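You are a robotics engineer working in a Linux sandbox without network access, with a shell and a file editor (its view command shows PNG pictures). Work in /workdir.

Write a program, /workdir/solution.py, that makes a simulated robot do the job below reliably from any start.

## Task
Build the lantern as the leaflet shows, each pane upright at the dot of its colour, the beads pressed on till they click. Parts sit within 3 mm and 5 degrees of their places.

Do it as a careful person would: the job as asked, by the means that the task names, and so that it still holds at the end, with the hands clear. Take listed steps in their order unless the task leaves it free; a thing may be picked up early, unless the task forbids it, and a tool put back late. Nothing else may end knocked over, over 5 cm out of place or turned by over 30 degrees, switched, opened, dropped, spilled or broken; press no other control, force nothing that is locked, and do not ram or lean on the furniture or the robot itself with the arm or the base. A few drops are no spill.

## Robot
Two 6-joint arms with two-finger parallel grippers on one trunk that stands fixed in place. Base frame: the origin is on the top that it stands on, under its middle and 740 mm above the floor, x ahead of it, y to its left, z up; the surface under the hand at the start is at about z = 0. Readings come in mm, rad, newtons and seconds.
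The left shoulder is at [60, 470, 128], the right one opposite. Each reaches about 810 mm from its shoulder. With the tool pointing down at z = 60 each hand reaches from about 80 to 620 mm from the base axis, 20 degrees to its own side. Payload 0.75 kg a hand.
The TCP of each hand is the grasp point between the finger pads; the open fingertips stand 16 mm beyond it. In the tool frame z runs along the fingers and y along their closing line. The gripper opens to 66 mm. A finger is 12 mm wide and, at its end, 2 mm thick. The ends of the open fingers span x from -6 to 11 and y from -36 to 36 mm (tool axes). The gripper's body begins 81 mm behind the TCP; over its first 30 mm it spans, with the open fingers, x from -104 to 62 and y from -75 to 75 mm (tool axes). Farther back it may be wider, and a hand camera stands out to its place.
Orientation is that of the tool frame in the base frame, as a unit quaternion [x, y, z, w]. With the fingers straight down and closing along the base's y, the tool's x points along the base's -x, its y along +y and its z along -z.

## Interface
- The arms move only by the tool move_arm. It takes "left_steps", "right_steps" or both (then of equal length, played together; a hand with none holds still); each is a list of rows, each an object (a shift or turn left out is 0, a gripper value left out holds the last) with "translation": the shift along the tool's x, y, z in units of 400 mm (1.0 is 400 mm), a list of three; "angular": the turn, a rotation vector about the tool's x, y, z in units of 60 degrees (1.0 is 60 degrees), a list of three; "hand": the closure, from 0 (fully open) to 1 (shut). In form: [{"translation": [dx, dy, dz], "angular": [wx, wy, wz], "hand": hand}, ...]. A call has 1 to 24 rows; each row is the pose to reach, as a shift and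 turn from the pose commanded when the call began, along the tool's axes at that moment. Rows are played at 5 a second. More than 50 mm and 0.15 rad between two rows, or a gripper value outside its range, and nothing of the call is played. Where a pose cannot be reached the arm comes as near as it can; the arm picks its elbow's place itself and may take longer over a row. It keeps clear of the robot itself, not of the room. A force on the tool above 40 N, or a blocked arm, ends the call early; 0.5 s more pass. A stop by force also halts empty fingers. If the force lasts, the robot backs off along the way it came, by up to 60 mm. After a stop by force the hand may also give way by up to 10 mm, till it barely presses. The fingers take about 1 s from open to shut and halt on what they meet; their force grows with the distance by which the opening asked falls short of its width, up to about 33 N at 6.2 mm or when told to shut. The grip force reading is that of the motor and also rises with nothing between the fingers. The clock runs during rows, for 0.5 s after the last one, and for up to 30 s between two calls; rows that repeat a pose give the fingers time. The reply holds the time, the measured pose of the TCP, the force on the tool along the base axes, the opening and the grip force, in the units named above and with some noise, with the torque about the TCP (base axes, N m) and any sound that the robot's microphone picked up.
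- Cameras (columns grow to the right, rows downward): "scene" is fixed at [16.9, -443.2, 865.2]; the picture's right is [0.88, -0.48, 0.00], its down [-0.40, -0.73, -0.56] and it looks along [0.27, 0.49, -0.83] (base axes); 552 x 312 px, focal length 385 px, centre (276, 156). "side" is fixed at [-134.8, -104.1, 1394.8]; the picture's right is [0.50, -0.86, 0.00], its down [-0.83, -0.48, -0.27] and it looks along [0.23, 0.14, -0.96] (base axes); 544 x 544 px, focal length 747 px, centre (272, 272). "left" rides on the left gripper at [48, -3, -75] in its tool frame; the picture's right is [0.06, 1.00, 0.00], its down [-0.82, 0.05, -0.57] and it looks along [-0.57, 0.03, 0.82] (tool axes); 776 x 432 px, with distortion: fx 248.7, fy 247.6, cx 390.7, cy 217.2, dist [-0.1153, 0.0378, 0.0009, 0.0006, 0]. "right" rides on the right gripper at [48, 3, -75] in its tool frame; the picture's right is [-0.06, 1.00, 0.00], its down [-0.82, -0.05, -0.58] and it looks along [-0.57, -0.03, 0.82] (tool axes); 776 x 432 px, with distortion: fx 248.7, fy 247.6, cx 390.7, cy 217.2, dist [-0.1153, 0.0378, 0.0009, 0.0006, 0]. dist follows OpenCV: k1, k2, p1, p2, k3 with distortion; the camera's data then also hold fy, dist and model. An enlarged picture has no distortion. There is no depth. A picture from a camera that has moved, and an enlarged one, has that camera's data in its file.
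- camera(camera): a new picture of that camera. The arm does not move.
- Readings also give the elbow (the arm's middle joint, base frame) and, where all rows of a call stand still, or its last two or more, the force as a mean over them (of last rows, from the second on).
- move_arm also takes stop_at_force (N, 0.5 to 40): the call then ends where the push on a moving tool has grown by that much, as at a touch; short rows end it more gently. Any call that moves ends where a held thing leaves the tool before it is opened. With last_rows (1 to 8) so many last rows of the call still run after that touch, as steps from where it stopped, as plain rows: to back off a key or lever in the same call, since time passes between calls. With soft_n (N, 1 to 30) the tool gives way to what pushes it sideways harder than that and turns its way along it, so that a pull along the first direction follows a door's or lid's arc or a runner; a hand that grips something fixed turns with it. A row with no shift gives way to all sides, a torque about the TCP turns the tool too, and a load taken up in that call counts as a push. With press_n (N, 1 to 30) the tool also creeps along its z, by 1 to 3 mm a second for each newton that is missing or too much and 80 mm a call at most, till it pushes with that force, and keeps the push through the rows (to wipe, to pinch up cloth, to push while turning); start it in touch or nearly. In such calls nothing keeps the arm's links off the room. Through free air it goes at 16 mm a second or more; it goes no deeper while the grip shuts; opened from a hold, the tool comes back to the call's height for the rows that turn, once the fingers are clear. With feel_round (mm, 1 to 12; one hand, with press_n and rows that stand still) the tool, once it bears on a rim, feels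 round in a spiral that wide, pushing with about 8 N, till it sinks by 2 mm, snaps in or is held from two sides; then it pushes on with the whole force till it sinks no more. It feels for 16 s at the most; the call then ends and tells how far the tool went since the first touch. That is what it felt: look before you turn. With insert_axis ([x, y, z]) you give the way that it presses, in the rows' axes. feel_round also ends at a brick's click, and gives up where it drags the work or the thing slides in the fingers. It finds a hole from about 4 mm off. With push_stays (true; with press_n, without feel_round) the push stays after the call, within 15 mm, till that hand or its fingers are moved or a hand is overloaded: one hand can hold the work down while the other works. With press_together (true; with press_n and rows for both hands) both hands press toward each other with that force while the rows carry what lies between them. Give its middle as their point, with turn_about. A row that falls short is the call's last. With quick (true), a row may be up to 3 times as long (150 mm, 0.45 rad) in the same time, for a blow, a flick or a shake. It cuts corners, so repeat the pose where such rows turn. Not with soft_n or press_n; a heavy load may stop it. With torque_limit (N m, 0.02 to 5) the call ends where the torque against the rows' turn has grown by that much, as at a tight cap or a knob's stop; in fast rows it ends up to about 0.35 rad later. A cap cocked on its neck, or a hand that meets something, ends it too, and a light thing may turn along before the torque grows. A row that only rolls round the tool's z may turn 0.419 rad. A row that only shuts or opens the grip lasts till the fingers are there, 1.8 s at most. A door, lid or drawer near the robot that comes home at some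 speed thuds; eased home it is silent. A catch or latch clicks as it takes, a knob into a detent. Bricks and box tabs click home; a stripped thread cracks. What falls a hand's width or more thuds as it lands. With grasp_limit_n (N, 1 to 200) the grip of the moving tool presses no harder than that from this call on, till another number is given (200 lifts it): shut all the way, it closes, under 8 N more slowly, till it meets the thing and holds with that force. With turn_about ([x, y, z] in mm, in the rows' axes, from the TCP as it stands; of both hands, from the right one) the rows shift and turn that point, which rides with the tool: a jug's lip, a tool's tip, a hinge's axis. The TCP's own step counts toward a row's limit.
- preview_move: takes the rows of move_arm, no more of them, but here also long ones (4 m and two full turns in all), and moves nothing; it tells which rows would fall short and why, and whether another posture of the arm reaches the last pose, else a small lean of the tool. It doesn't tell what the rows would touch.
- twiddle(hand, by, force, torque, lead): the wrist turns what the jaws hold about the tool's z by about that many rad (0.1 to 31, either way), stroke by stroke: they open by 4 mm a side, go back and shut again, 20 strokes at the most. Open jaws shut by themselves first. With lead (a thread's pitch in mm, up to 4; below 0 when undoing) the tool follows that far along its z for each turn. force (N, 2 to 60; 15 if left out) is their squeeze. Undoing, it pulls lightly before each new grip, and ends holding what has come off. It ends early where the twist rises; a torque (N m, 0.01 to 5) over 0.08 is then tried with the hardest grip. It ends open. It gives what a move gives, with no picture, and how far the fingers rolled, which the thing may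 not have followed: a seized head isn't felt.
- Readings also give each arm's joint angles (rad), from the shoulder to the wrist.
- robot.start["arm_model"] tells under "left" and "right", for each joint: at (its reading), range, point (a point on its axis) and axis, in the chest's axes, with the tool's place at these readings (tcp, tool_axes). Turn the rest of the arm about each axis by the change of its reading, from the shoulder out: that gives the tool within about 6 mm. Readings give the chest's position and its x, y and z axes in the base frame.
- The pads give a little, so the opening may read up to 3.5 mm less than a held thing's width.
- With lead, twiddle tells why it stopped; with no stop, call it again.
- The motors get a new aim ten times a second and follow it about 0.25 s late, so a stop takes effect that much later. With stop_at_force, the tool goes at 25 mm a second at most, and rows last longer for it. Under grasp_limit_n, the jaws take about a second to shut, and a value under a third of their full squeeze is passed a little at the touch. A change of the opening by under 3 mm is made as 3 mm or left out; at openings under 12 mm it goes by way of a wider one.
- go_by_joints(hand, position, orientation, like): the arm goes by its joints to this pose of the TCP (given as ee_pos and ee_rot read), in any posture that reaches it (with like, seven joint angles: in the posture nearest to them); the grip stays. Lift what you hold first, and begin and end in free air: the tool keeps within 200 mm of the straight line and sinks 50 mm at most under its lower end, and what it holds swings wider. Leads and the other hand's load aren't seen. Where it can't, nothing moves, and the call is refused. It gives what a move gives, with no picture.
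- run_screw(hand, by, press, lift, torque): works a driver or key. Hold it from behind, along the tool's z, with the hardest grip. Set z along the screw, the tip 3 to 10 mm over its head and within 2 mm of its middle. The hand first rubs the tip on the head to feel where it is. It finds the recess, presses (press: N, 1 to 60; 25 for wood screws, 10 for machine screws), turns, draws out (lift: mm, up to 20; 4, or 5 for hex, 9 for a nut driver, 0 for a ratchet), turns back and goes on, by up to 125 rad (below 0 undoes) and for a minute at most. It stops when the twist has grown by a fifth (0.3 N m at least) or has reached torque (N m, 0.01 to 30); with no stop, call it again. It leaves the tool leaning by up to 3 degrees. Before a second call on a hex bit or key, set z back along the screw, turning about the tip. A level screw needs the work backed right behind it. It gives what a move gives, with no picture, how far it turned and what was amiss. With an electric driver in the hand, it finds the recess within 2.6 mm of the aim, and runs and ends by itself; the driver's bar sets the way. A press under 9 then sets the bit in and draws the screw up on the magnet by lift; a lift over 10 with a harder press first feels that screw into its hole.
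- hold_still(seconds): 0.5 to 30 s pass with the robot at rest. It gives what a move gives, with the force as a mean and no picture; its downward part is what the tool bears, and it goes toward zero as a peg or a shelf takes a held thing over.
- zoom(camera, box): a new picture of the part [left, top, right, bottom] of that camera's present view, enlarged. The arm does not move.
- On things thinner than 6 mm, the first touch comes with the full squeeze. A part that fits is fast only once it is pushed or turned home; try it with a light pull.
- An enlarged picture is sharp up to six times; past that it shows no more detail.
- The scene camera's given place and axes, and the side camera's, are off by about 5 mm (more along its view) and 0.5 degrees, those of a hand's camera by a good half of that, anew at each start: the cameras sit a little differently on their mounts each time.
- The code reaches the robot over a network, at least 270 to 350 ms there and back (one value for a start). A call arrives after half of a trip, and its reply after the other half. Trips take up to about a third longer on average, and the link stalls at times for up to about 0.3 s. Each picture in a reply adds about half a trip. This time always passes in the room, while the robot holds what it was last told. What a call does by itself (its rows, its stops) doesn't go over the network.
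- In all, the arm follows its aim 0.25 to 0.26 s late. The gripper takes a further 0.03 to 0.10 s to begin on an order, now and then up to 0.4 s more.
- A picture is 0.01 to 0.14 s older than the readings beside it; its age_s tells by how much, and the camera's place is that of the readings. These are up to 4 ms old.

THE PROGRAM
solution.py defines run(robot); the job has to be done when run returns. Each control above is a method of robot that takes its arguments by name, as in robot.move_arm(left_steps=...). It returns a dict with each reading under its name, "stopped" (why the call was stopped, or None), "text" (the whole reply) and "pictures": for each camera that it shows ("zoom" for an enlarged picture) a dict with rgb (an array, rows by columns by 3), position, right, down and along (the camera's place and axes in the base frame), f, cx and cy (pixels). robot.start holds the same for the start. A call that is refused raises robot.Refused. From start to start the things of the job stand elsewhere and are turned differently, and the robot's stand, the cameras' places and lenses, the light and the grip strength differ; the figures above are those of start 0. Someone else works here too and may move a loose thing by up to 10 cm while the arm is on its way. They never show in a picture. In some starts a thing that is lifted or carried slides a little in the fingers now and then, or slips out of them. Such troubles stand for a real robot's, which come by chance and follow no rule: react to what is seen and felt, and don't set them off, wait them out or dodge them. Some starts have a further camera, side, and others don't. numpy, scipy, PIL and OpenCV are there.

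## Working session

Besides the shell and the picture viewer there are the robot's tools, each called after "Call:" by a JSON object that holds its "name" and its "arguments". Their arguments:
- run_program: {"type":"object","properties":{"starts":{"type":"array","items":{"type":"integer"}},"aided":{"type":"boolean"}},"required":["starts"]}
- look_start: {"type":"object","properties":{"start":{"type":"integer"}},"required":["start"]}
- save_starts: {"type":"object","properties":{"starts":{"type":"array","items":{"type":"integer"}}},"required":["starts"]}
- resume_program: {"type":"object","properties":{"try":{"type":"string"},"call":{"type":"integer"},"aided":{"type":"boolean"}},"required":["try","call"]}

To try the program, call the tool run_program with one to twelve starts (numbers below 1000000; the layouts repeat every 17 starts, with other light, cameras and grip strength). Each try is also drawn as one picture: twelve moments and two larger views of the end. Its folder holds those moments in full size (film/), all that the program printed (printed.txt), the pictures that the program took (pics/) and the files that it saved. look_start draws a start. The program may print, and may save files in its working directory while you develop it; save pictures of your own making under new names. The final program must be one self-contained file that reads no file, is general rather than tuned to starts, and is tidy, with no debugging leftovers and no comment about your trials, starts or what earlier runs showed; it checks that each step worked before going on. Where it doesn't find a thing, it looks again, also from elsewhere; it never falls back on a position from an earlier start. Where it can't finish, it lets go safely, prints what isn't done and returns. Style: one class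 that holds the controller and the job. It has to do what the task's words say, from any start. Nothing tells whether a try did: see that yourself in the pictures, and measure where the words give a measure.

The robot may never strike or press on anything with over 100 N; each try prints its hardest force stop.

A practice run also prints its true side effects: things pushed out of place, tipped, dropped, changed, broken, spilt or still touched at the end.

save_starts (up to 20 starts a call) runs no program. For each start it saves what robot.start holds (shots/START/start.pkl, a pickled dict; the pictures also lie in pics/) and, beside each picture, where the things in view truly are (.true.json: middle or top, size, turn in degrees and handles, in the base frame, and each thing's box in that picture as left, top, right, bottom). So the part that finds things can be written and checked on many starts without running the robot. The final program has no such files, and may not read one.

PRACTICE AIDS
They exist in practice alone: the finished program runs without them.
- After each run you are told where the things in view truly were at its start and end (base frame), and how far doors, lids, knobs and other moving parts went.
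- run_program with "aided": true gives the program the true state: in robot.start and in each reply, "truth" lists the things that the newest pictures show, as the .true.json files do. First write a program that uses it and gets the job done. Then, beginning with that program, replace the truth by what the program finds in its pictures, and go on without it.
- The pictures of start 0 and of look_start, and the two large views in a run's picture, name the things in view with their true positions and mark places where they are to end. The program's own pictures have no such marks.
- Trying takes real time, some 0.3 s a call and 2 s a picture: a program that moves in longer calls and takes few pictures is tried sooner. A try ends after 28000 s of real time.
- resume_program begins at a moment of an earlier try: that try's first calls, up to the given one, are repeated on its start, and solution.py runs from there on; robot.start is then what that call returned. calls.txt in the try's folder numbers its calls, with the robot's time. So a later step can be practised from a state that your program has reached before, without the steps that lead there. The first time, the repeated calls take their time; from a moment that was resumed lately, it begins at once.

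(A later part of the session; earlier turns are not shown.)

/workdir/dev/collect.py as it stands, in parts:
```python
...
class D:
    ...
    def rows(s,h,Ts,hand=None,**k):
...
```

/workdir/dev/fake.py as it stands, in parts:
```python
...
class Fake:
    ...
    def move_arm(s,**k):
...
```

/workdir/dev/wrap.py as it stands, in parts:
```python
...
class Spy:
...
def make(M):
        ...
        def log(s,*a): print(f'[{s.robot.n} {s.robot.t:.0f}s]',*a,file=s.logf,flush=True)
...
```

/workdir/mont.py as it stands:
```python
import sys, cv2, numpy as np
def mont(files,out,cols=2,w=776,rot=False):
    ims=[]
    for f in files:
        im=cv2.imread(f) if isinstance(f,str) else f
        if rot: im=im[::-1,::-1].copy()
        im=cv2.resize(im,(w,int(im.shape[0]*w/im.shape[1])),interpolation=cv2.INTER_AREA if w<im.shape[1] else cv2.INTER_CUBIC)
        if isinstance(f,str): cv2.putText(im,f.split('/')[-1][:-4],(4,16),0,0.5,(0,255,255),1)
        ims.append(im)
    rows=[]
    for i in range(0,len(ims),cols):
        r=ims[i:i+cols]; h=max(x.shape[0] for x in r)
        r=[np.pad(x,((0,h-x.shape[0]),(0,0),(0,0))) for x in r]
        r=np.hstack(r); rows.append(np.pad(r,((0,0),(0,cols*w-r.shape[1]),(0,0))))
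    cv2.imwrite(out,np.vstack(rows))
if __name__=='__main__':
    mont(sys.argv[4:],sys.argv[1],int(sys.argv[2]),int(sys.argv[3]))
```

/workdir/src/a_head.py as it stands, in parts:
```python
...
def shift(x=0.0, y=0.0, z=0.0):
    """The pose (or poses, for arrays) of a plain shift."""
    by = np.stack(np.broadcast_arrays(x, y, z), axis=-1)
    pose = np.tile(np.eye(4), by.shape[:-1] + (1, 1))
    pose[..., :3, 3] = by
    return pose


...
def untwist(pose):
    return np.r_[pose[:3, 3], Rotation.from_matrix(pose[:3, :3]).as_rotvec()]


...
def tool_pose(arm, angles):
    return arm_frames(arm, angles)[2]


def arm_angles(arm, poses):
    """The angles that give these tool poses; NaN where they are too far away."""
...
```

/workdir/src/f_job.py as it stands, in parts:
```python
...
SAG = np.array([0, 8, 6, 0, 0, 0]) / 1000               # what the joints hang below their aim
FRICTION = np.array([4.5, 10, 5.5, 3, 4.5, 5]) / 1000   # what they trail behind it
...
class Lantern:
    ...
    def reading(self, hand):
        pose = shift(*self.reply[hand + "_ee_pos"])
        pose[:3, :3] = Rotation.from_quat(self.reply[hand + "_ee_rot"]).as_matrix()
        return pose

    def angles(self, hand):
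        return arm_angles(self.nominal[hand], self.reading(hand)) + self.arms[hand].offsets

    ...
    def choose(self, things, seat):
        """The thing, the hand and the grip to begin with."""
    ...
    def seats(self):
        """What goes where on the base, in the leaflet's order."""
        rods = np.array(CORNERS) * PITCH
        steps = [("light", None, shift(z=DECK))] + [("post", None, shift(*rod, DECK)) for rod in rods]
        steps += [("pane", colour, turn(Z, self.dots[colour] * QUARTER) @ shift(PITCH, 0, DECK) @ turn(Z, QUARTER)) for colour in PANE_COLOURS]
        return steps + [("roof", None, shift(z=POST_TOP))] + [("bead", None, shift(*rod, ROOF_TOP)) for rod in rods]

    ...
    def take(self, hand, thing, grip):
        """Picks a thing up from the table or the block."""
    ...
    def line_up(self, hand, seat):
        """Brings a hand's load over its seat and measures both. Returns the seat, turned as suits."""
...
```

```bash
cd /workdir && cut -c1-220 runs/014_start0/log.txt | head -220
```

```text
[21 43s] find_base (318.0 51.8 0.0|0.0 0.0 66.6)
[24 48s] route left 2 legs
[66 148s] calibrate (317.6 53.3 0.0|0.0 0.0 66.8) {'green': 3, 'blue': 2, 'red': 0, 'yellow': 1} [0.52 0.45 0.4  0.34 0.23 0.21 0.28 0.27 0.38 0.31 0.25 0.42 0.59]
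[66 148s] find leaflet 0.40@468,-2
[66 148s] find block 0.33@235,-187
[66 148s] find_panes [[0.38, -0.04, -0.0, 0.0], [-0.0, 0.02, 0.41, -0.03], [0.06, 0.57, -0.01, -0.01], [-0.0, -0.01, 0.01, 0.59]]
[66 148s] find roof 0.29@351,518
[66 148s] find post 0.42@163,96 0.51@264,281 0.35@81,229 0.45@340,209
[66 148s] find light 0.47@255,357
[66 148s] find bead 0.36@192,-40 0.36@138,5 0.34@123,-34 0.32@86,-160
[66 148s] CHECKPOINT survey real 127 cpu 10
[66 148s] choose light left at (255.5 357.1 0.0|0.0 0.0 0.0) tilt 0
[69 158s] locate light True gain 0.65 {'light12': (0.96, 248)} (252.8 358.6 3.4|0.0 0.0 0.0)
[70 160s] settle True left miss [-0.02  0.76 -1.78] lead [0. 8. 6. 0. 0. 0.]
[71 162s] settle True left miss [-0.35 -0.26 -0.67] lead [0. 8. 6. 0. 0. 0.]
[72 164s] close_on gap 35.5 force 32.8 (-1.0 0.0 20.9|-46.7 -173.8 -0.3)
[73 166s] CHECKPOINT took_light real 141 cpu 11
[73 166s] route left 2 legs
[81 187s] measure True part (1.6 2.4 -0.6|1.0 -0.4 0.4) base (-0.3 1.1 0.0|0.0 0.0 0.0) {'base0': (0.84, 630), 'light12': (0.68, 294)}
[81 187s] CHECKPOINT lined real 167 cpu 12
[83 194s] settle True left miss [ 0.04 -0.1  -2.18] lead [-0.16 16.09 -2.32  0.39 -8.37  2.23]
[84 194s] measure True part (0.1 -0.3 0.3|-0.9 -1.1 -0.2) base (-0.2 -0.1 0.0|0.0 0.0 -0.0) {'base0': (0.84, 888), 'light12': (0.59, 379)}
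[85 196s] settle True left miss [-0.07 -0.37 -0.76] lead [-0.16 16.09 -2.32  0.39 -8.37  2.23]
[86 198s]    at (-0.5 1.1 6.5|0.4 0.7 -0.1) F [-0.6, -1.2, 17.1] gap 35.5
[89 202s] locate light True gain 0.55 {'light12': (0.89, 140)} (-1.9 -0.1 22.3|-2.2 -2.2 119.6)
[89 202s] CHECKPOINT fit_light real 184 cpu 12
[89 202s] choose post left at (340.5 209.3 0.0|0.0 0.0 -29.3) tilt 10
[92 210s] route left 2 legs
[95 214s] locate post True gain 0.68 {'post11': (0.83, 115)} (337.8 210.6 -0.5|0.0 0.0 -34.7)
[96 217s] settle True left miss [-1.38 -0.16 -2.24] lead [0. 8. 6. 0. 0. 0.]
[98 220s] settle True left miss [-0.35 -0.1  -0.76] lead [ 0.42 12.84  4.27 -6.13 -0.66  6.4 ]
[99 222s] close_on gap 23.0 force 33.2 (-12.6 0.0 81.5|-178.9 0.3 -15.9)
[100 224s] CHECKPOINT took_post real 202 cpu 12
[100 224s] route left 2 legs
[102 231s] route right 2 legs
[108 243s] measure True part (-0.7 0.8 -0.9|-0.4 -0.4 0.2) base (0.2 -0.8 0.0|0.0 0.0 -0.1) {'base0': (0.71, 467), 'post11': (0.86, 254), 'light12': (0.54, 123)}
[108 243s] CHECKPOINT lined real 226 cpu 13
[111 248s] settle True left miss [ 0.53 -1.22  0.62] lead [-1.3  19.18  7.45  0.47 -1.22  3.07]
[112 248s] measure True part (-0.1 0.2 -0.2|0.1 -0.1 -0.2) base (0.0 0.6 0.0|0.0 0.0 0.0) {'base0': (0.82, 632), 'post11': (0.8, 341), 'light12': (0.52, 126)}
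[118 256s] settle True left miss [ 0.19  0.01 -0.79] lead [ 1.84 18.12  8.24 -0.57 -2.07  1.02]
[119 258s]    at (-0.7 -0.9 98.1|-0.0 0.2 0.0) F [5.9, -11.9, 3.9] gap 23.0
[120 260s]    at (-1.1 -0.9 88.2|-0.1 0.3 0.3) F [4.9, -10.5, 3.8] gap 23.0
[121 263s]    at (-1.5 -0.6 65.3|0.1 0.4 0.4) F [-0.2, -1.4, 5.9] gap 23.0
[122 268s]    at (-0.9 0.4 1.9|0.1 0.3 0.1) F [-0.3, -1.2, 5.7] gap 23.0
[125 272s] locate post True gain 0.74 {'post11': (0.69, 55)} (43.1 41.3 19.1|-0.0 0.2 -0.7)
[125 272s] CHECKPOINT fit_post real 261 cpu 14
[125 272s] choose post left at (263.7 280.5 0.0|0.0 0.0 63.4) tilt 10
[127 279s] route left 2 legs
[130 283s] locate post True gain 0.60 {'post9': (0.61, 69)} (261.5 282.1 0.5|0.0 0.0 59.0)
[132 287s] settle True left miss [-0.93  1.09  0.78] lead [ 2.42 15.86  5.1  -0.11  3.32  3.15]
[133 289s] settle True left miss [-0.07  0.15 -0.81] lead [ 2.42 15.86  5.1  -0.11  3.32  3.15]
[134 290s] close_on gap 23.0 force 33.0 (-13.9 0.0 80.4|-179.2 -0.7 -16.1)
[135 292s] CHECKPOINT took_post real 276 cpu 14
[135 292s] route left 2 legs
[142 308s] measure True part (-1.7 1.5 -1.3|0.7 -0.2 -0.2) base (-0.3 -0.8 0.0|0.0 0.0 0.2) {'base0': (0.66, 440), 'post9': (0.85, 239), 'post11': (0.95, 162), 'light12': (0.52, 110)}
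[142 308s] CHECKPOINT lined real 295 cpu 15
[145 314s] settle True left miss [ 1.21 -0.83 -0.53] lead [ 1.1  22.39  6.37  0.45 -5.29 -1.78]
[146 314s] measure True part (-0.1 0.1 0.4|0.0 0.1 0.2) base (-0.1 0.2 0.0|0.0 0.0 -0.0) {'base0': (0.69, 609), 'post9': (0.78, 320), 'post11': (0.97, 251), 'light12': (0.42, 176)}
[153 324s] settle False left miss [-1.15  0.58  0.13] lead [ 1.28 29.62 -3.35 -2.68 -4.81  1.43]
[154 325s]    at (0.7 -0.8 98.7|0.1 -0.1 -0.1) F [7.9, -21.2, 5.8] gap 22.7
[155 327s]    at (0.3 -0.8 89.3|0.1 -0.1 0.2) F [7.9, -20.8, 4.8] gap 22.7
[156 330s]    at (0.1 -1.2 64.1|-0.0 0.1 0.0) F [7.0, -17.5, 4.5] gap 22.7
[157 335s]    at (0.2 -1.1 6.1|0.2 0.2 -0.2) F [0.3, 0.0, 6.8] gap 22.7
[160 339s] locate post True gain 0.78 {'post9': (0.91, 68)} (-43.5 41.3 21.3|-1.4 -0.7 88.9)
[160 339s] CHECKPOINT fit_post real 331 cpu 15
[160 339s] choose post left at (81.2 228.8 0.0|0.0 0.0 84.8) tilt 20
[160 339s] route right 2 legs
[165 350s] locate post True gain 0.68 {'post10': (0.83, 121)} (79.0 229.0 1.5|0.0 0.0 85.0)
[166 352s] settle True left miss [-0.09 -0.98 -1.85] lead [0. 8. 6. 0. 0. 0.]
[167 354s] settle True left miss [ 0.36 -0.95 -0.39] lead [0. 8. 6. 0. 0. 0.]
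[168 356s] close_on gap 23.0 force 33.7 (-25.3 0.0 78.1|116.4 116.4 20.4)
[169 358s] CHECKPOINT took_post real 345 cpu 16
[169 358s] route left 2 legs
[177 382s] measure True part (0.3 -1.5 1.6|-0.3 1.6 -0.9) base (2.2 -0.4 0.0|0.0 0.0 0.4) {'base0': (0.74, 483), 'post9': (0.45, 260), 'post10': (0.7, 297), 'post11': (0.85, 92), 'light12': (0.72, 123)}
[177 382s] CHECKPOINT lined real 374 cpu 17
[180 388s] settle False left miss [ 1.78 -0.26  1.99] lead [ 0.86 21.55 10.26  4.24 -2.05 -4.69]
[181 388s] measure True part (0.3 -0.1 0.0|0.2 -0.1 0.4) base (0.6 -0.1 0.0|0.0 0.0 -0.1) {'base0': (0.76, 621), 'post9': (0.48, 260), 'post10': (0.72, 392), 'post11': (0.88, 93), 'light12': (0.64, 152)}
[188 397s] settle False left miss [ 0.41  1.27 -1.2 ] lead [ 3.26 18.95 13.58 -1.62  1.53  2.32]
[189 399s]    at (-0.4 1.2 103.5|0.1 -0.1 0.3) F [6.6, -16.3, 7.1] gap 23.0
[190 401s]    at (0.2 0.8 93.1|0.3 -0.4 0.1) F [2.5, -7.3, 0.6] gap 23.0
[191 404s]    at (1.3 1.9 73.8|0.6 -0.7 0.4) F [3.6, -12.4, 10.0] gap 23.0
[192 409s]    at (1.8 -1.1 3.5|-0.2 -0.4 0.2) F [-1.6, 1.5, 6.1] gap 23.0
[195 413s] locate post True gain 0.88 {'post10': (0.94, 50)} (-45.3 -42.3 20.5|-0.4 0.1 179.3)
[195 413s] CHECKPOINT fit_post real 405 cpu 17
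[195 413s] choose post left at (162.6 96.2 0.0|0.0 0.0 15.5) tilt 10
[197 419s] route left 2 legs
[200 423s] locate post True gain 0.56 {'post8': (0.59, 123)} (160.1 95.4 0.5|0.0 0.0 15.3)
[201 426s] settle True left miss [-0.16 -1.79 -2.43] lead [0. 8. 6. 0. 0. 0.]
[204 430s] settle True left miss [ 0.71  0.3  -0.44] lead [-2.58 17.21  6.56  0.74  1.45  0.55]
[205 432s] close_on gap 23.0 force 33.3 (-12.9 0.0 81.6|-179.0 0.1 -15.9)
[206 434s] CHECKPOINT took_post real 413 cpu 18
[206 434s] route left 2 legs
[213 451s] measure True part (-1.3 -0.8 -0.5|-0.4 0.7 0.1) base (-1.4 0.8 0.0|0.0 0.0 0.4) {'base0': (0.64, 545), 'post8': (0.91, 233), 'post9': (0.94, 101), 'post10': (0.36, 233), 'post11': (0.91, 127), 'light12': (0.79
[213 451s] CHECKPOINT lined real 425 cpu 19
[216 457s] settle False left miss [-1.74  0.88 -4.31] lead [-5.01 23.33 -3.51  1.18 -5.49 -2.27]
[217 457s] measure True part (0.8 -0.3 -1.5|0.0 0.2 -0.1) base (0.4 -0.4 0.0|0.0 0.0 0.2) {'base0': (0.44, 702), 'post8': (0.7, 277), 'post9': (0.96, 110), 'post10': (0.51, 247), 'post11': (0.96, 124), 'light12': (0.75, 
[224 467s] settle False left miss [ 1.87 -1.41  0.62] lead [-2.37 18.14 14.39  1.2  -3.36 -3.  ]
[225 468s]    at (2.3 -0.7 99.3|0.1 -0.5 0.3) F [7.3, -9.8, 4.7] gap 22.7
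[226 470s]    at (2.3 -0.8 93.4|0.1 -0.5 0.3) F [6.8, -10.6, 7.4] gap 22.7
[227 473s]    at (2.0 -1.1 65.7|0.1 -0.5 0.3) F [4.6, -7.7, 9.0] gap 22.7
[228 478s]    at (3.2 -1.6 3.1|-0.2 -0.6 0.3) F [-0.3, -0.8, 6.1] gap 22.7
[231 483s] locate post True gain 0.85 {'post8': (0.97, 69)} (40.4 -46.2 18.5|-0.0 0.2 -90.0)
[231 483s] CHECKPOINT fit_post real 450 cpu 19
```

```bash
cd /workdir && cat runs/014_start0/printed.txt | head -30; tail -5 runs/014_start0/calls.txt; cut -c1-220 runs/014_start9/log.txt | tail -95
```

```text
227 472.7 s move_arm
228 478.3 s move_arm
229 479.9 s move_arm
230 482.6 s move_arm
231 482.9 s zoom
[65 143s] find post 0.58@85,-118 0.57@260,104 0.51@436,382 0.50@300,254
[65 143s] find light 0.37@64,85
[65 143s] find bead 0.40@106,-274 0.51@240,-205 0.37@40,-185 0.33@41,-82
[65 143s] CHECKPOINT survey real 124 cpu 10
[65 143s] choose light right at (64.2 85.0 0.0|0.0 0.0 0.0) tilt 0
[69 157s] locate light True gain 0.54 {'light12': (0.7, 252)} (64.0 84.4 1.9|0.0 0.0 0.0)
[72 162s] settle False right miss [-0.26 -1.61 -2.68] lead [ 0.86 18.73 13.45  0.23  2.85  0.4 ]
[73 164s] settle True right miss [-0.66  0.14  1.09] lead [ 0.86 18.73 13.45  0.23  2.85  0.4 ]
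[74 166s] close_on gap 35.5 force 31.5 (-0.7 0.0 23.4|-46.7 173.8 0.0)
[75 168s] CHECKPOINT took_light real 141 cpu 11
[75 168s] route right 2 legs
[82 182s] measure True part (0.7 -0.7 0.6|-0.2 -2.4 -0.3) base (0.2 0.5 0.0|0.0 0.0 0.0) {'base0': (0.81, 542), 'light12': (0.85, 331)}
[82 182s] CHECKPOINT lined real 160 cpu 12
[85 189s] settle True right miss [ 0.5  -0.2  -0.82] lead [-1.49 20.95  4.63  0.78 -3.36  2.38]
[86 189s] measure True part (0.1 0.1 -0.2|0.3 0.3 -0.0) base (-0.5 0.1 0.0|0.0 0.0 0.0) {'base0': (0.77, 696), 'light12': (0.81, 468)}
[87 191s] settle True right miss [ 0.4  -0.31 -0.29] lead [-1.49 20.95  4.63  0.78 -3.36  2.38]
[88 193s]    at (-0.3 -0.1 2.1|0.2 0.5 0.0) F [0.9, 0.9, 7.9] gap 35.5
[91 197s] locate light True gain 0.54 {'light12': (0.81, 190)} (0.3 0.2 21.2|-0.6 -1.7 -121.3)
[91 197s] CHECKPOINT fit_light real 176 cpu 12
[91 197s] choose post right at (259.6 104.2 0.0|0.0 0.0 103.2) tilt 20
[93 204s] route right 2 legs
[96 208s] locate post True gain 0.76 {'post9': (0.83, 84)} (259.1 103.9 -1.0|0.0 0.0 101.7)
[99 213s] settle False right miss [-2.03 -1.66 -4.33] lead [-0.68 26.37  7.54  1.59  0.84 -0.59]
[101 216s] settle True right miss [-0.34 -0.49  0.53] lead [-0.3  19.56 14.07  0.07  4.21  3.8 ]
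[102 217s] close_on gap 23.2 force 31.6 (-23.8 0.0 79.2|177.3 -0.4 30.5)
[103 219s] CHECKPOINT took_post real 195 cpu 12
[103 219s] route right 2 legs
[112 238s] measure True part (0.9 -1.0 -0.6|-0.6 -2.0 -0.1) base (-0.1 -1.4 0.0|0.0 0.0 -0.1) {'base0': (0.82, 559), 'post9': (0.71, 224), 'light12': (0.9, 115)}
[112 238s] CHECKPOINT lined real 218 cpu 13
[115 243s] settle True right miss [0.47 1.25 0.9 ] lead [ 0.65 18.89 14.11  2.37  1.53 -3.26]
[116 243s] measure True part (-0.3 0.0 -0.1|-0.1 1.7 -0.1) base (0.3 -0.1 0.0|0.0 0.0 0.1) {'base0': (0.82, 674), 'post9': (0.81, 280), 'light12': (0.83, 139)}
[118 246s] settle True right miss [-0.67 -0.31  0.71] lead [-0.08 14.53 18.33  2.78  1.89 -2.12]
[119 248s]    at (1.9 -1.5 101.7|-0.3 -0.2 -0.1) F [2.0, 1.9, 7.3] gap 23.1
[120 250s]    at (1.6 -0.9 91.6|-0.3 -0.3 0.1) F [0.9, 0.9, 5.3] gap 23.1
[121 252s]    at (2.1 -0.9 65.8|-0.2 -0.4 0.2) F [-0.3, -0.1, 5.6] gap 23.1
[122 258s]    at (1.1 -0.0 3.4|0.1 -0.2 0.2) F [-2.4, -2.1, 6.8] gap 23.1
[125 262s] locate post True gain 0.84 {'post9': (0.96, 50)} (42.4 42.2 19.0|0.1 -0.0 90.1)
[125 262s] CHECKPOINT fit_post real 251 cpu 14
[125 262s] choose post right at (84.6 -118.0 0.0|0.0 0.0 85.8) tilt 10
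[127 268s] route right 2 legs
[131 279s] locate post True gain 0.34 {'post8': (0.62, 73)} (84.2 -118.6 -0.2|0.0 0.0 84.5)
[132 282s] settle True right miss [-0.54 -0.11 -1.74] lead [0. 8. 6. 0. 0. 0.]
[135 286s] settle True right miss [0.02 0.4  0.12] lead [ 1.25 12.3   7.62  0.28 -2.47  3.43]
[136 287s] close_on gap 23.2 force 31.6 (-12.5 0.0 82.4|-121.7 122.7 -11.2)
[137 289s] CHECKPOINT took_post real 271 cpu 14
[137 289s] route right 2 legs
[146 312s] measure True part (-4.9 -0.7 4.3|1.1 0.8 1.4) base (0.1 -0.9 0.0|0.0 0.0 0.2) {'base0': (0.66, 417), 'post8': (0.51, 243), 'post9': (0.86, 156), 'light12': (0.93, 98)}
[146 312s] CHECKPOINT lined real 305 cpu 15
[149 318s] settle False right miss [-2.85  1.79  1.93] lead [-8.79  2.38  5.52 -6.39  0.16 -0.63]
[150 318s] measure True part (-0.2 0.2 0.2|0.2 -0.6 0.1) base (-0.1 -0.2 0.0|0.0 0.0 -0.1) {'base0': (0.67, 540), 'post8': (0.55, 335), 'post9': (0.9, 219), 'light12': (0.9, 151)}
[152 321s] settle True right miss [0.34 0.91 0.61] lead [-11.2   -5.34   8.63 -10.56   3.61   1.07]
[153 322s]    at (-1.7 3.2 90.1|1.3 -0.5 -0.5) F [-0.9, 2.2, 5.1] gap 23.0
[154 324s]    at (-1.5 3.2 80.1|1.3 -0.6 -0.5) F [-1.9, 2.0, 5.1] gap 23.0
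[155 327s]    at (-1.1 -0.3 64.8|0.2 -0.2 -0.4) F [-2.3, 1.2, 14.7] gap 23.0
[156 332s]    at (0.1 -0.9 6.0|-0.1 -0.1 -0.4) F [-4.3, -2.4, 21.5] gap 23.0
[159 336s] locate post True gain 0.80 {'post8': (0.94, 52)} (-41.7 44.0 19.5|0.1 0.0 179.6)
[159 336s] CHECKPOINT fit_post real 345 cpu 15
[159 336s] choose post left at (299.8 254.3 0.0|0.0 0.0 -20.5) tilt 40
[161 342s] route left 2 legs
[164 348s] locate post True gain 0.81 {'post11': (0.9, 128)} (297.8 254.9 0.2|0.0 0.0 -20.7)
[166 352s] settle True left miss [-0.03  1.3  -1.43] lead [-0.84 19.2   1.96  2.09  2.91  1.79]
[169 356s] settle True left miss [ 0.38 -0.23  0.02] lead [ 1.02 18.78  6.28 -4.13  1.49 -0.14]
[170 357s] close_on gap 23.1 force 32.3 (-47.8 0.0 67.5|-0.5 140.3 -0.6)
[171 359s] CHECKPOINT took_post real 361 cpu 16
[171 359s] route left 2 legs
[178 378s] measure True part (0.8 1.1 -1.9|-0.4 0.7 -0.5) base (1.4 0.9 0.0|0.0 0.0 -0.4) {'base0': (0.64, 336), 'post8': (0.95, 194), 'post9': (0.95, 88), 'post11': (0.64, 210), 'light12': (0.85, 97)}
[178 378s] CHECKPOINT lined real 384 cpu 16
[181 383s] settle True left miss [-1.34 -1.42 -1.08] lead [-1.79 20.93 13.57 -0.34 -3.16 -2.88]
[182 383s] measure True part (0.3 0.2 -0.1|0.4 -0.1 0.1) base (0.0 -0.1 0.0|0.0 0.0 -0.0) {'base0': (0.63, 472), 'post8': (0.95, 222), 'post9': (0.94, 141), 'post11': (0.63, 262), 'light12': (0.81, 165)}
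[184 386s] settle True left miss [ 0.16 -0.31 -1.17] lead [ 0.23 21.99 15.   -2.39  1.69 -1.26]
[185 388s]    at (-1.1 0.0 105.0|0.0 0.7 0.3) F [5.1, -15.9, 6.3] gap 23.1
[186 389s]    at (-1.5 -0.6 98.7|-0.0 1.0 0.4) F [1.0, -5.1, 2.0] gap 23.1
[187 392s]    at (-2.6 0.1 71.6|0.2 0.7 0.3) F [0.5, -2.6, 8.0] gap 23.1
[188 398s]    at (-1.8 0.7 5.7|0.3 0.4 0.3) F [-0.9, 0.9, 6.6] gap 23.1
[191 402s] locate post True gain 0.58 {'post11': (0.98, 61)} (-42.1 -42.7 19.4|0.1 -0.2 91.0)
[191 402s] CHECKPOINT fit_post real 405 cpu 17
[191 402s] choose post left at (436.0 381.6 0.0|0.0 0.0 124.9) tilt 40
[193 409s] route left 2 legs
[197 421s] locate post True gain 0.79 {'post10': (0.89, 73)} (433.9 381.6 0.4|0.0 0.0 121.8)
[198 423s] settle True left miss [ 0.37 -0.82 -2.22] lead [0. 8. 6. 0. 0. 0.]
[200 426s] settle True left miss [-0.52  0.46  0.98] lead [-2.16 11.62  6.4   6.01  5.16 -7.88]
[201 428s] close_on gap 23.1 force 31.9 (-49.6 0.0 67.4|-104.5 103.6 -38.5)
[202 430s] CHECKPOINT took_post real 416 cpu 17
[202 430s] route left 2 legs
[211 456s] measure True part (0.4 0.0 -0.1|-0.4 0.0 -0.3) base (-0.6 1.9 0.0|0.0 0.0 1.0) {'base0': (0.59, 517), 'post8': (0.92, 158), 'post9': (0.87, 213), 'post10': (0.7, 172), 'post11': (0.85, 169), 'light12': (0.8, 1
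[211 456s] CHECKPOINT lined real 433 cpu 18
[214 461s] settle False left miss [-0.6  -0.47 -3.23] lead [ 0.24 26.35  8.61  1.77 -2.23 -5.88]
[215 461s] measure True part (0.4 -0.0 0.0|0.0 -0.3 0.2) base (0.2 0.1 0.0|0.0 0.0 -0.0) {'base0': (0.58, 662), 'post8': (0.94, 216), 'post9': (0.72, 271), 'post10': (0.83, 260), 'post11': (0.67, 220), 'light12': (0.68, 
[222 470s] settle False left miss [-0.31  1.36 -0.79] lead [ 1.01 23.08 10.68 -2.67  2.58  4.4 ]
[223 472s]    at (1.2 0.6 96.1|0.3 0.2 0.1) F [10.4, -20.4, 4.8] gap 23.1
[224 474s]    at (0.8 -0.3 90.9|-0.2 0.3 0.2) F [9.2, -16.8, 3.9] gap 23.1
[225 477s]    at (0.2 0.2 65.4|-0.1 -0.0 -0.3) F [0.6, -0.5, -0.3] gap 23.1
[226 482s]    at (-0.0 -1.6 5.5|-0.7 0.2 -0.1) F [1.0, -3.3, 4.1] gap 23.1
[229 486s] locate post True gain 0.65 {'post10': (0.71, 69)} (39.4 -45.2 22.8|-0.7 1.8 0.5)
[229 486s] CHECKPOINT fit_post real 456 cpu 19
```

View /workdir/runs/014_start0/film.png

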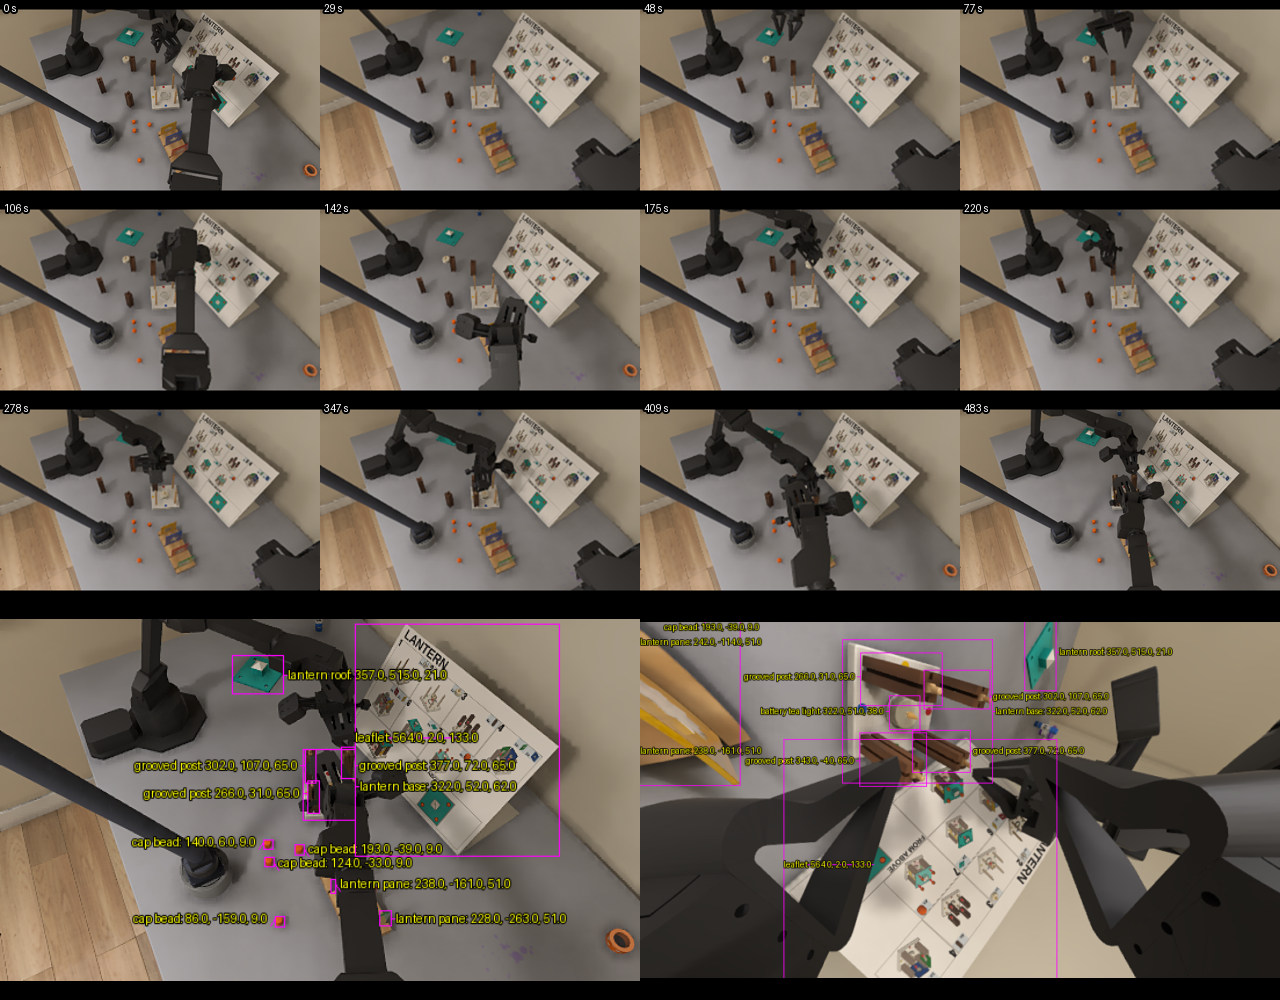

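```bash
cd /workdir && cat > solution.py <<'E'
import sys; sys.path[:0]=['/workdir/src','/workdir/dev']
import f_job as M, wrap
from f_job import *
import wrap as Wr
def run(robot):
    L=Wr.make(M)(robot,'/workdir/runs/014_start9/ck_0229_fit_post.pkl')
    L.log('check',[ (L.reading(h)[:3,3]-robot.start[h+'_ee_pos']) for h in HANDS])
    kind,colour,seat=L.seats()[5]
    things=[t for t in L.scene if t.kind==kind and t.colour==colour]
    thing,hand,grip=L.choose(things,seat)
    L.take(hand,thing,grip)
    seat,views=L.line_up(hand,seat)
    # fine response of single joints
    d=L.drives[hand]; arm=L.arms[hand]
    def cmd(): return arm_angles(L.nominal[hand],d.aim)+arm.offsets
    def send(*cs):
        d.lead=np.zeros(6); rows=[]; back=inv(d.aim)
        for c in cs:
            d.aim=tool_pose(L.nominal[hand],c-arm.offsets); m=untwist(back@d.aim)
            rows.append({"translation": (m[:3] / 400).tolist(), "angular": (m[3:] / (60 * DEG)).tolist()})
        L.reply=L.robot.move_arm(**{hand+'_steps':rows})
    q0=L.angles(hand); L.log('lag',(cmd()-q0)*1000)
    c0=q0+SAG; send(c0,c0); L.log('relax',(L.angles(hand)-q0)*1000)
    for k in range(3): send(c0,c0); L.log('relax',(L.angles(hand)-q0)*1000)
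    for j in range(6):
        for sg in (1,-1):
            for a in (0.6,0.8,1.0,1.2,1.4,1.7,2.0):
                q=L.angles(hand); c=c0.copy(); c[j]=q[j]+SAG[j]; p=c.copy(); p[j]+=sg*a*FRICTION[j]
                send(p,p,p,c); c0=c
                L.log('pulse',j,f'{sg*a*FRICTION[j]*1000:.1f}',(L.angles(hand)-q)*1000)
E
```

```text
(no output)
```

Call:
{"name": "resume_program", "arguments": {"try": "014_start9", "call": 229}}

```text
start 9: the program crashed; ended at 539 s after 21 calls; force stops 0; side effects: lantern green is still touched; picture: runs/015_start9/film.png
truly, at the start (base frame, mm): lantern base middle [297.0, -87.0, 62.0], turned 96.0 degrees; battery tea light middle [68.0, 86.0, 18.0], turned -156.0 degrees; grooved post middle [436.0, 385.0, 45.0], turned 32.0 degrees; grooved post middle [300.0, 257.0, 45.0], turned 160.0 degrees; grooved post middle [262.0, 106.0, 45.0], turned -78.0 degrees; grooved post middle [89.0, -117.0, 45.0], turned 175.0 degrees; lantern pane middle [331.0, -297.0, 51.0], turned 5.0 degrees; lantern pane middle [341.0, -400.0, 51.0], turned 5.0 degrees; lantern pane middle [327.0, -250.0, 51.0], turned 5.0 degrees; lantern pane middle [336.0, -350.0, 51.0], turned 5.0 degrees; lantern roof middle [159.0, 302.0, 21.0], turned 76.0 degrees; cap bead middle [45.0, -82.0, 9.0], turned -149.0 degrees; cap bead middle [45.0, -185.0, 9.0], turned 73.0 degrees; cap bead middle [245.0, -203.0, 9.0], turned 111.0 degrees; cap bead middle [111.0, -273.0, 9.0], turned -9.0 degrees; slotted block middle [334.0, -323.0, 11.0], turned -85.0 degrees
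truly, at the end (base frame, mm): lantern base middle [297.0, -88.0, 62.0], turned 97.0 degrees; battery tea light middle [297.0, -89.0, 38.0], turned 90.0 degrees; grooved post middle [344.0, -125.0, 65.0], turned -82.0 degrees; grooved post middle [261.0, -135.0, 65.0], turned -83.0 degrees; grooved post middle [333.0, -42.0, 65.0], turned -83.0 degrees; grooved post middle [250.0, -52.0, 65.0], turned -83.0 degrees; lantern pane middle [332.0, -301.0, 51.0], turned 5.0 degrees; lantern pane middle [300.0, -129.0, 177.0], turned -173.0 degrees; lantern pane middle [327.0, -251.0, 51.0], turned 5.0 degrees; lantern pane middle [336.0, -351.0, 51.0], turned 5.0 degrees; lantern roof middle [159.0, 302.0, 21.0], turned 76.0 degrees; cap bead middle [45.0, -82.0, 9.0], turned -149.0 degrees; cap bead middle [45.0, -185.0, 9.0], turned 73.0 degrees; cap bead middle [245.0, -203.0, 9.0], turned 111.0 degrees; cap bead middle [111.0, -273.0, 9.0], turned -9.0 degrees; slotted block middle [334.0, -324.0, 11.0], turned -85.0 degrees
Traceback (most recent call last):
  File "solution.py", line 12, in run
    seat,views=L.line_up(hand,seat)
               ~~~~~~~~~^^^^^^^^^^^
  File "/workdir/dev/wrap.py", line 40, in g
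    try: r=f(s,*a,**k)
           ~^^^^^^^^^^
  File "/workdir/src/f_job.py", line 606, in line_up
    raise RuntimeError(f"the {thing.kind} or the base isn't where it should be")
RuntimeError: the pane or the base isn't where it should be
```

```bash
cd /workdir && cut -c1-260 runs/015_start9/log.txt; ls runs/015_start9; python3 mont.py m1.png 2 776 runs/015_start9/v*.jpg
```

```text
[229 486s] check [array([ 0. , -0.2,  0.1]), array([-0.2, -0.1,  0. ])]
[229 486s] choose pane right at (335.0 -401.8 6.0|-0.1 1.5 -175.2) tilt 10
[234 501s] locate block True gain 0.66 {'block2': (0.91, 256), 'pane3': (0.72, 134), 'pane4': (0.65, 181), 'pane5': (0.51, 101), 'pane6': (0.53, 135)} (328.5 -326.6 -0.2|0.0 0.0 94.5)
[235 504s] settle True right miss [ 0.48 -1.37 -0.75] lead [0. 8. 6. 0. 0. 0.]
[238 508s] settle True right miss [ 0.89 -0.19 -0.31] lead [ 3.07  9.96  9.68 -1.63 -2.72  2.7 ]
[239 510s] close_on gap 1.9 force 32.4 (-14.7 0.0 82.7|-0.3 169.8 0.1)
[240 512s] CHECKPOINT took_pane real 14 cpu 1
[240 512s] route right 2 legs
[250 538s] measure False part (0.8 -3.1 -0.2|0.4 -0.2 0.2) base (-0.8 -4.0 0.0|0.0 0.0 0.7) {'base0': (0.4, 515), 'pane3': (0.9, 484), 'post8': (0.89, 200), 'post9': (0.97, 185), 'post10': (0.21, 176), 'post11': (0.65, 209), 'light12': (0.86, 152)}
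[250 538s] RAISE in line_up RuntimeError("the pane or the base isn't where it should be")
calls.txt
ck_0240_took_pane.pkl
film
film.png
log.txt
pics
printed.txt
solution.py
v031_locate_block.jpg
v032_measure_pane.jpg
v033_measure_pane.jpg
v034_measure_pane.jpg
```

View /workdir/m1.png

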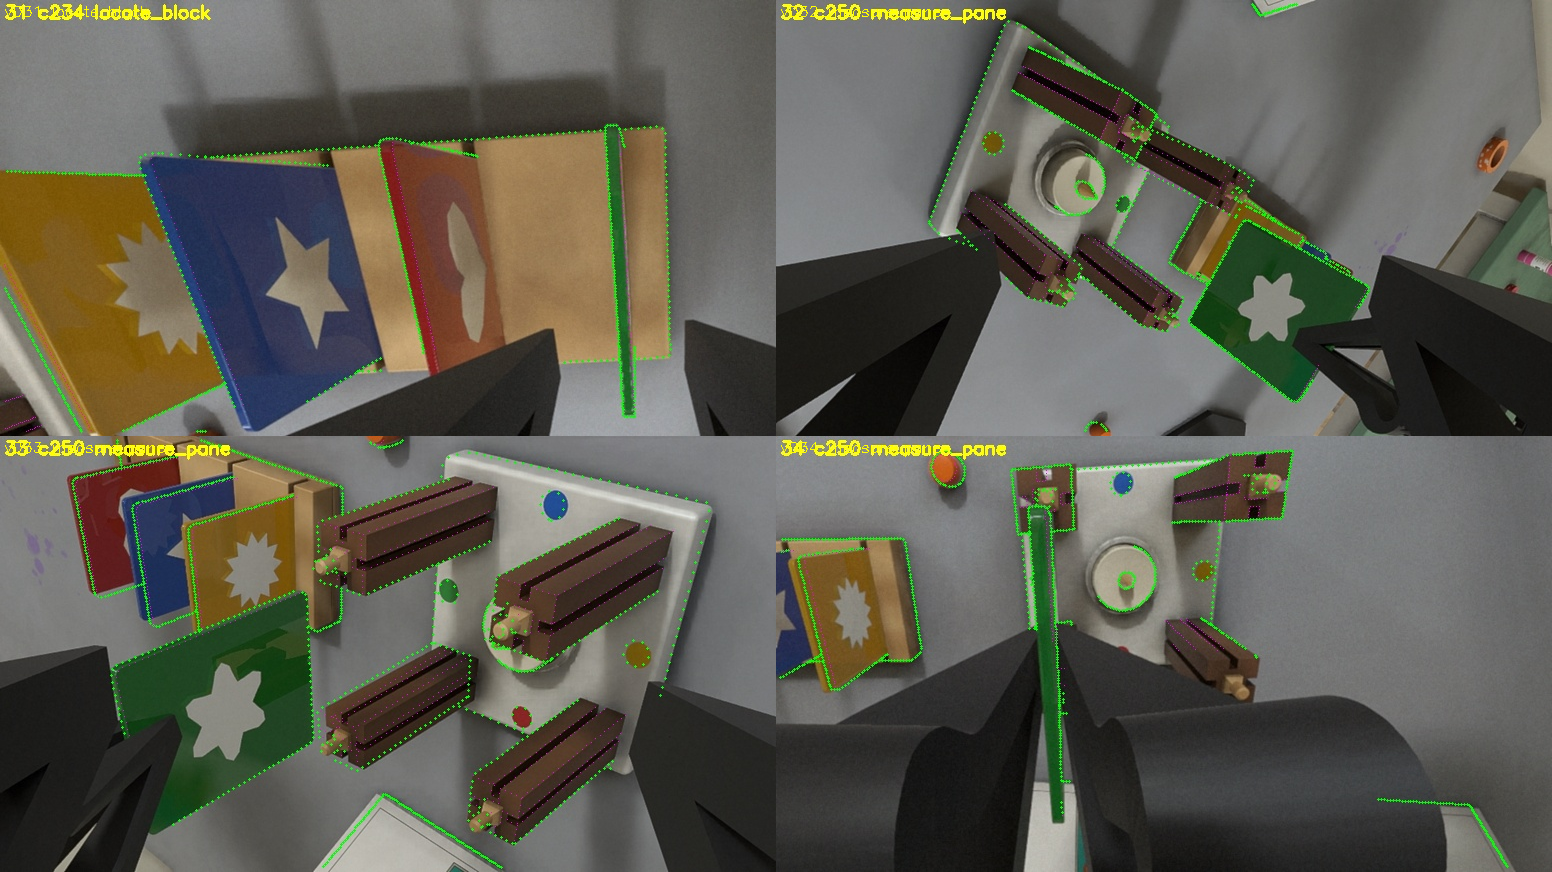

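```bash
cd /workdir && python3 - <<'E'
s=open('solution.py').read()
s=s.replace("'/workdir/runs/014_start9/ck_0229_fit_post.pkl')","'/workdir/runs/015_start9/ck_0240_took_pane.pkl')\n    for t in L.scene:\n        if t.seated: t.local=shift(*(np.sign(t.local[:2,3])*PITCH if t.kind=='post' else (0,0)),DECK)")
s=s.replace("""    thing,hand,grip=L.choose(things,seat)
    L.take(hand,thing,grip)
""","    hand='right'\n")
open('solution.py','w').write(s)
E
```

```text
(no output)
```

Call:
{"name": "resume_program", "arguments": {"try": "015_start9", "call": 240}}

```text
start 9: the program ran to its end; ended at 678 s after 98 calls; force stops 0; side effects: lantern green is still touched; picture: runs/016_start9/film.png
truly, at the start (base frame, mm): lantern base middle [297.0, -87.0, 62.0], turned 96.0 degrees; battery tea light middle [68.0, 86.0, 18.0], turned -156.0 degrees; grooved post middle [436.0, 385.0, 45.0], turned 32.0 degrees; grooved post middle [300.0, 257.0, 45.0], turned 160.0 degrees; grooved post middle [262.0, 106.0, 45.0], turned -78.0 degrees; grooved post middle [89.0, -117.0, 45.0], turned 175.0 degrees; lantern pane middle [331.0, -297.0, 51.0], turned 5.0 degrees; lantern pane middle [341.0, -400.0, 51.0], turned 5.0 degrees; lantern pane middle [327.0, -250.0, 51.0], turned 5.0 degrees; lantern pane middle [336.0, -350.0, 51.0], turned 5.0 degrees; lantern roof middle [159.0, 302.0, 21.0], turned 76.0 degrees; cap bead middle [45.0, -82.0, 9.0], turned -149.0 degrees; cap bead middle [45.0, -185.0, 9.0], turned 73.0 degrees; cap bead middle [245.0, -203.0, 9.0], turned 111.0 degrees; cap bead middle [111.0, -273.0, 9.0], turned -9.0 degrees; slotted block middle [334.0, -323.0, 11.0], turned -85.0 degrees
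truly, at the end (base frame, mm): lantern base middle [297.0, -88.0, 62.0], turned 97.0 degrees; battery tea light middle [297.0, -89.0, 38.0], turned 90.0 degrees; grooved post middle [344.0, -125.0, 65.0], turned -79.0 degrees; grooved post middle [260.0, -135.0, 65.0], turned -83.0 degrees; grooved post middle [333.0, -42.0, 65.0], turned -83.0 degrees; grooved post middle [250.0, -52.0, 65.0], turned -83.0 degrees; lantern pane middle [332.0, -301.0, 51.0], turned 5.0 degrees; lantern pane middle [301.0, -129.0, 152.0], turned -173.0 degrees; lantern pane middle [327.0, -251.0, 51.0], turned 5.0 degrees; lantern pane middle [336.0, -351.0, 51.0], turned 5.0 degrees; lantern roof middle [159.0, 302.0, 21.0], turned 76.0 degrees; cap bead middle [45.0, -82.0, 9.0], turned -149.0 degrees; cap bead middle [45.0, -185.0, 9.0], turned 73.0 degrees; cap bead middle [245.0, -203.0, 9.0], turned 111.0 degrees; cap bead middle [111.0, -273.0, 9.0], turned -9.0 degrees; slotted block middle [334.0, -324.0, 11.0], turned -85.0 degrees
```

```bash
cd /workdir && cut -c1-200 runs/016_start9/log.txt | sed 's/^\[[0-9]* [0-9]*s\] //; s/  */ /g'
```

```text
check [array([ 0. , 0.3, -0.1]), array([0. , 0.1, 0. ])]
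route right 2 legs
measure True part (0.8 -1.8 2.8|0.5 1.4 0.2) base (-1.3 -2.4 0.0|0.0 0.0 0.1) {'base0': (0.57, 505), 'pane3': (0.95, 443), 'post8': (0.9, 249), 'post9': (0.96, 180), 'post10': (0.94, 166), 
CHECKPOINT lined real 27 cpu 2
lag [ 1.6 8.19 12.73 1.81 0.66 3.23]
relax [ 0.04 -2.3 2.72 -0.12 0.31 0.18]
relax [ 0.08 -1.76 1.59 -0.13 -0.27 0.14]
relax [ 0.08 -1.72 0.88 -0.14 -0.95 0.04]
relax [-0.02 -0.85 -1.4 -0.18 -2.33 -0.25]
pulse 0 2.7 [ 0.12 0.19 -0.96 0.13 -0.68 -0.06]
pulse 0 3.6 [ 0.45 -0.66 -3.01 -1.32 -2.17 -0.06]
pulse 0 4.5 [-0.08 -0.16 0.05 -1.06 4.24 0.11]
pulse 0 5.4 [ 2.95 -1.27 2.32 -2.9 -2.02 2.73]
pulse 0 6.3 [-0.59 1.23 -2.81 4.56 2.58 -2.22]
pulse 0 7.6 [ 2.11 0.84 -1.81 -1.7 -5.2 -0.46]
pulse 0 9.0 [ 5.85 -2.23 3.09 -2.16 6.46 -1.87]
pulse 0 -2.7 [0. 0. 0. 0. 0. 0.]
pulse 0 -3.6 [0. 0. 0. 0. 0. 0.]
pulse 0 -4.5 [ 0.59 -1.14 1.67 -1.22 1.99 0.64]
pulse 0 -5.4 [ 0.14 -0.31 0.79 0.02 0.46 0.2 ]
pulse 0 -6.3 [0. 0. 0. 0. 0. 0.]
pulse 0 -7.6 [-4.9 1.05 -1.11 3.84 -1.45 -0.65]
pulse 0 -9.0 [-3.94 -0.27 -2.06 -0.47 -4.85 -0.45]
pulse 1 6.0 [ 0.22 0.76 -1.11 0.02 -0.38 0.17]
pulse 1 8.0 [ 0.24 -0.55 0.69 -1.51 -1.18 0.04]
pulse 1 10.0 [ 0.96 0.57 -1.6 -1.49 -2.66 2.7 ]
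pulse 1 12.0 [-0.71 -0.84 0.57 3.27 5.43 -2.2 ]
pulse 1 14.0 [ 0.18 0.79 -0.93 -1.52 -1.45 -0.06]
pulse 1 17.0 [ 0.02 -1.38 3.13 2.98 1.36 2.49]
pulse 1 20.0 [ 0.18 1.34 -1.53 -3.07 -2.77 -0.28]
pulse 1 -6.0 [-0.07 -6.38 0.62 5.01 3.76 0.22]
pulse 1 -8.0 [ 0.32 -6. -0.7 -3.72 0.7 -0.39]
pulse 1 -10.0 [ 0.1 -0.88 -1.57 -2.99 -5.13 1.37]
pulse 1 -12.0 [-1.3 -9.34 4.81 0.51 4.1 -1.29]
pulse 1 -14.0 [ -0.85 -13.68 -2.89 -0.37 -0.63 -2.09]
pulse 1 -17.0 [ 0.46 -6.85 -0.8 -3.81 -3.2 1.52]
pulse 1 -20.0 [-0.87 -1.71 2. 1.42 1.68 -0.65]
pulse 2 3.3 [-0.26 1.06 -1.57 1.25 -1.99 -0.35]
pulse 2 4.4 [ 0.14 -0.3 0.45 0.02 0.13 0.16]
pulse 2 5.5 [-0.66 -0.95 1.19 1.45 1.6 -0.45]
pulse 2 6.6 [-0.44 0.83 -1.23 1.23 -1.85 -0.51]
pulse 2 7.7 [ 0.44 -0.83 1.23 -1.23 1.85 0.51]
pulse 2 9.3 [ 0.15 1.99 -2.72 -0.38 -3.42 -2.16]
pulse 2 11.0 [-0.11 0.35 -0.23 -1.31 1.66 -0.07]
pulse 2 -3.3 [ 0. -0. -0.33 -0.01 -0.33 -0.04]
pulse 2 -4.4 [-0.14 0.29 -0.44 -0.02 -0.13 -0.16]
pulse 2 -5.5 [-0.58 1.12 -1.66 1.21 -1.98 -0.67]
pulse 2 -6.6 [ 0.24 -0.44 0.64 -1.11 1.56 2.29]
pulse 2 -7.7 [-1.45 -1.06 1.34 1.33 1.76 -1.24]
pulse 2 -9.3 [-0.31 0.06 -0.09 -0.05 0.01 -0.32]
pulse 2 -11.0 [ 0.29 2.84 -3.66 -0.2 -3.65 -0.02]
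pulse 3 1.8 [-1.1 -0.13 -0.04 2.67 -0.24 -0.96]
pulse 3 2.4 [ 0.44 -0.83 1.22 -1.23 1.84 0.52]
pulse 3 3.0 [ 0.71 -1.42 1.78 -1.19 1.77 0.78]
pulse 3 3.6 [ 0.14 -0.29 0.44 0.02 0.13 0.16]
pulse 3 4.2 [ 0.14 -0.29 0.44 0.02 0.13 0.16]
pulse 3 5.1 [0. 0. 0. 0. 0. 0.]
pulse 3 6.0 [0. 0. 0. 0. 0. 0.]
pulse 3 -1.8 [0. 0. 0. 0. 0. 0.]
pulse 3 -2.4 [ 0.07 -0.09 0.14 -0.14 0.16 -1.94]
pulse 3 -3.0 [0. 0. 0. 0. 0. 0.]
pulse 3 -3.6 [ 0.14 -0.29 0.44 0.02 0.13 0.16]
pulse 3 -4.2 [0. 0. 0. 0. 0. 0.]
pulse 3 -5.1 [ 2.85 0.65 -0.21 -5.25 0.53 2.58]
pulse 3 -6.0 [ 0.81 -1.58 2.3 -2.31 3.54 2.94]
pulse 4 2.7 [ 0.14 -0.3 0.45 0.02 0.13 0.15]
pulse 4 3.6 [0. 0. 0. 0. 0. 0.]
pulse 4 4.5 [0. 0. 0. 0. 0. 0.]
pulse 4 5.4 [ 0.14 -0.3 0.12 0.02 -0.2 0.11]
pulse 4 6.3 [0. 0. 0.33 0.01 0.33 0.04]
pulse 4 7.6 [ 0.03 0.05 -0.45 -1.3 1.12 -0.01]
pulse 4 9.0 [ 0.07 -0.09 0.13 -0.14 0.15 -1.94]
pulse 4 -2.7 [ 0.31 -0.07 0.1 0.05 -0. 0.32]
pulse 4 -3.6 [ 0.56 0.98 -1.19 -0.01 -3.2 2.36]
pulse 4 -4.5 [-0.3 0.54 -0.77 1.25 -1.72 -0.34]
pulse 4 -5.4 [ 1.09 -1.58 2.01 -1.28 1.93 -0.86]
pulse 4 -6.3 [-0.79 -0.18 0.07 2.72 -0.26 -0.63]
pulse 4 -7.6 [ 0.14 -0.3 0.45 0.02 0.13 0.15]
pulse 4 -9.0 [0. 0. 0. 0. 0. 0.]
pulse 5 3.0 [ 0.06 -0.68 0.99 -1.13 1.7 2.12]
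pulse 5 4.0 [-0.14 0.3 -0.45 -0.02 -0.13 -0.15]
pulse 5 5.0 [0. 0. 0. 0. 0. 0.]
pulse 5 6.0 [0. 0. 0. 0. 0. 0.]
pulse 5 7.0 [0. 0. 0. 0. 0. 0.]
pulse 5 8.5 [ 0.44 1.53 -2.04 -1.3 -2.22 4.29]
pulse 5 10.0 [-0.49 -1.44 1.88 0.8 2.83 7.79]
pulse 5 -3.0 [-0.31 0.07 -0.1 -0.05 0. -0.31]
pulse 5 -4.0 [ 0.2 -0.39 0.25 -0.13 -0.04 -1.82]
pulse 5 -5.0 [-0.57 1.14 -1.67 1.19 -1.99 -0.65]
pulse 5 -6.0 [ 1.13 -0.03 0.29 -1.53 -1.03 -1.02]
pulse 5 -7.0 [-0.63 -0.9 1.06 0.17 3.04 -0.43]
pulse 5 -8.5 [0. 0. 0. 0. 0. 0.]
pulse 5 -10.0 [0. 0. 0. 0. 0. 0.]
```

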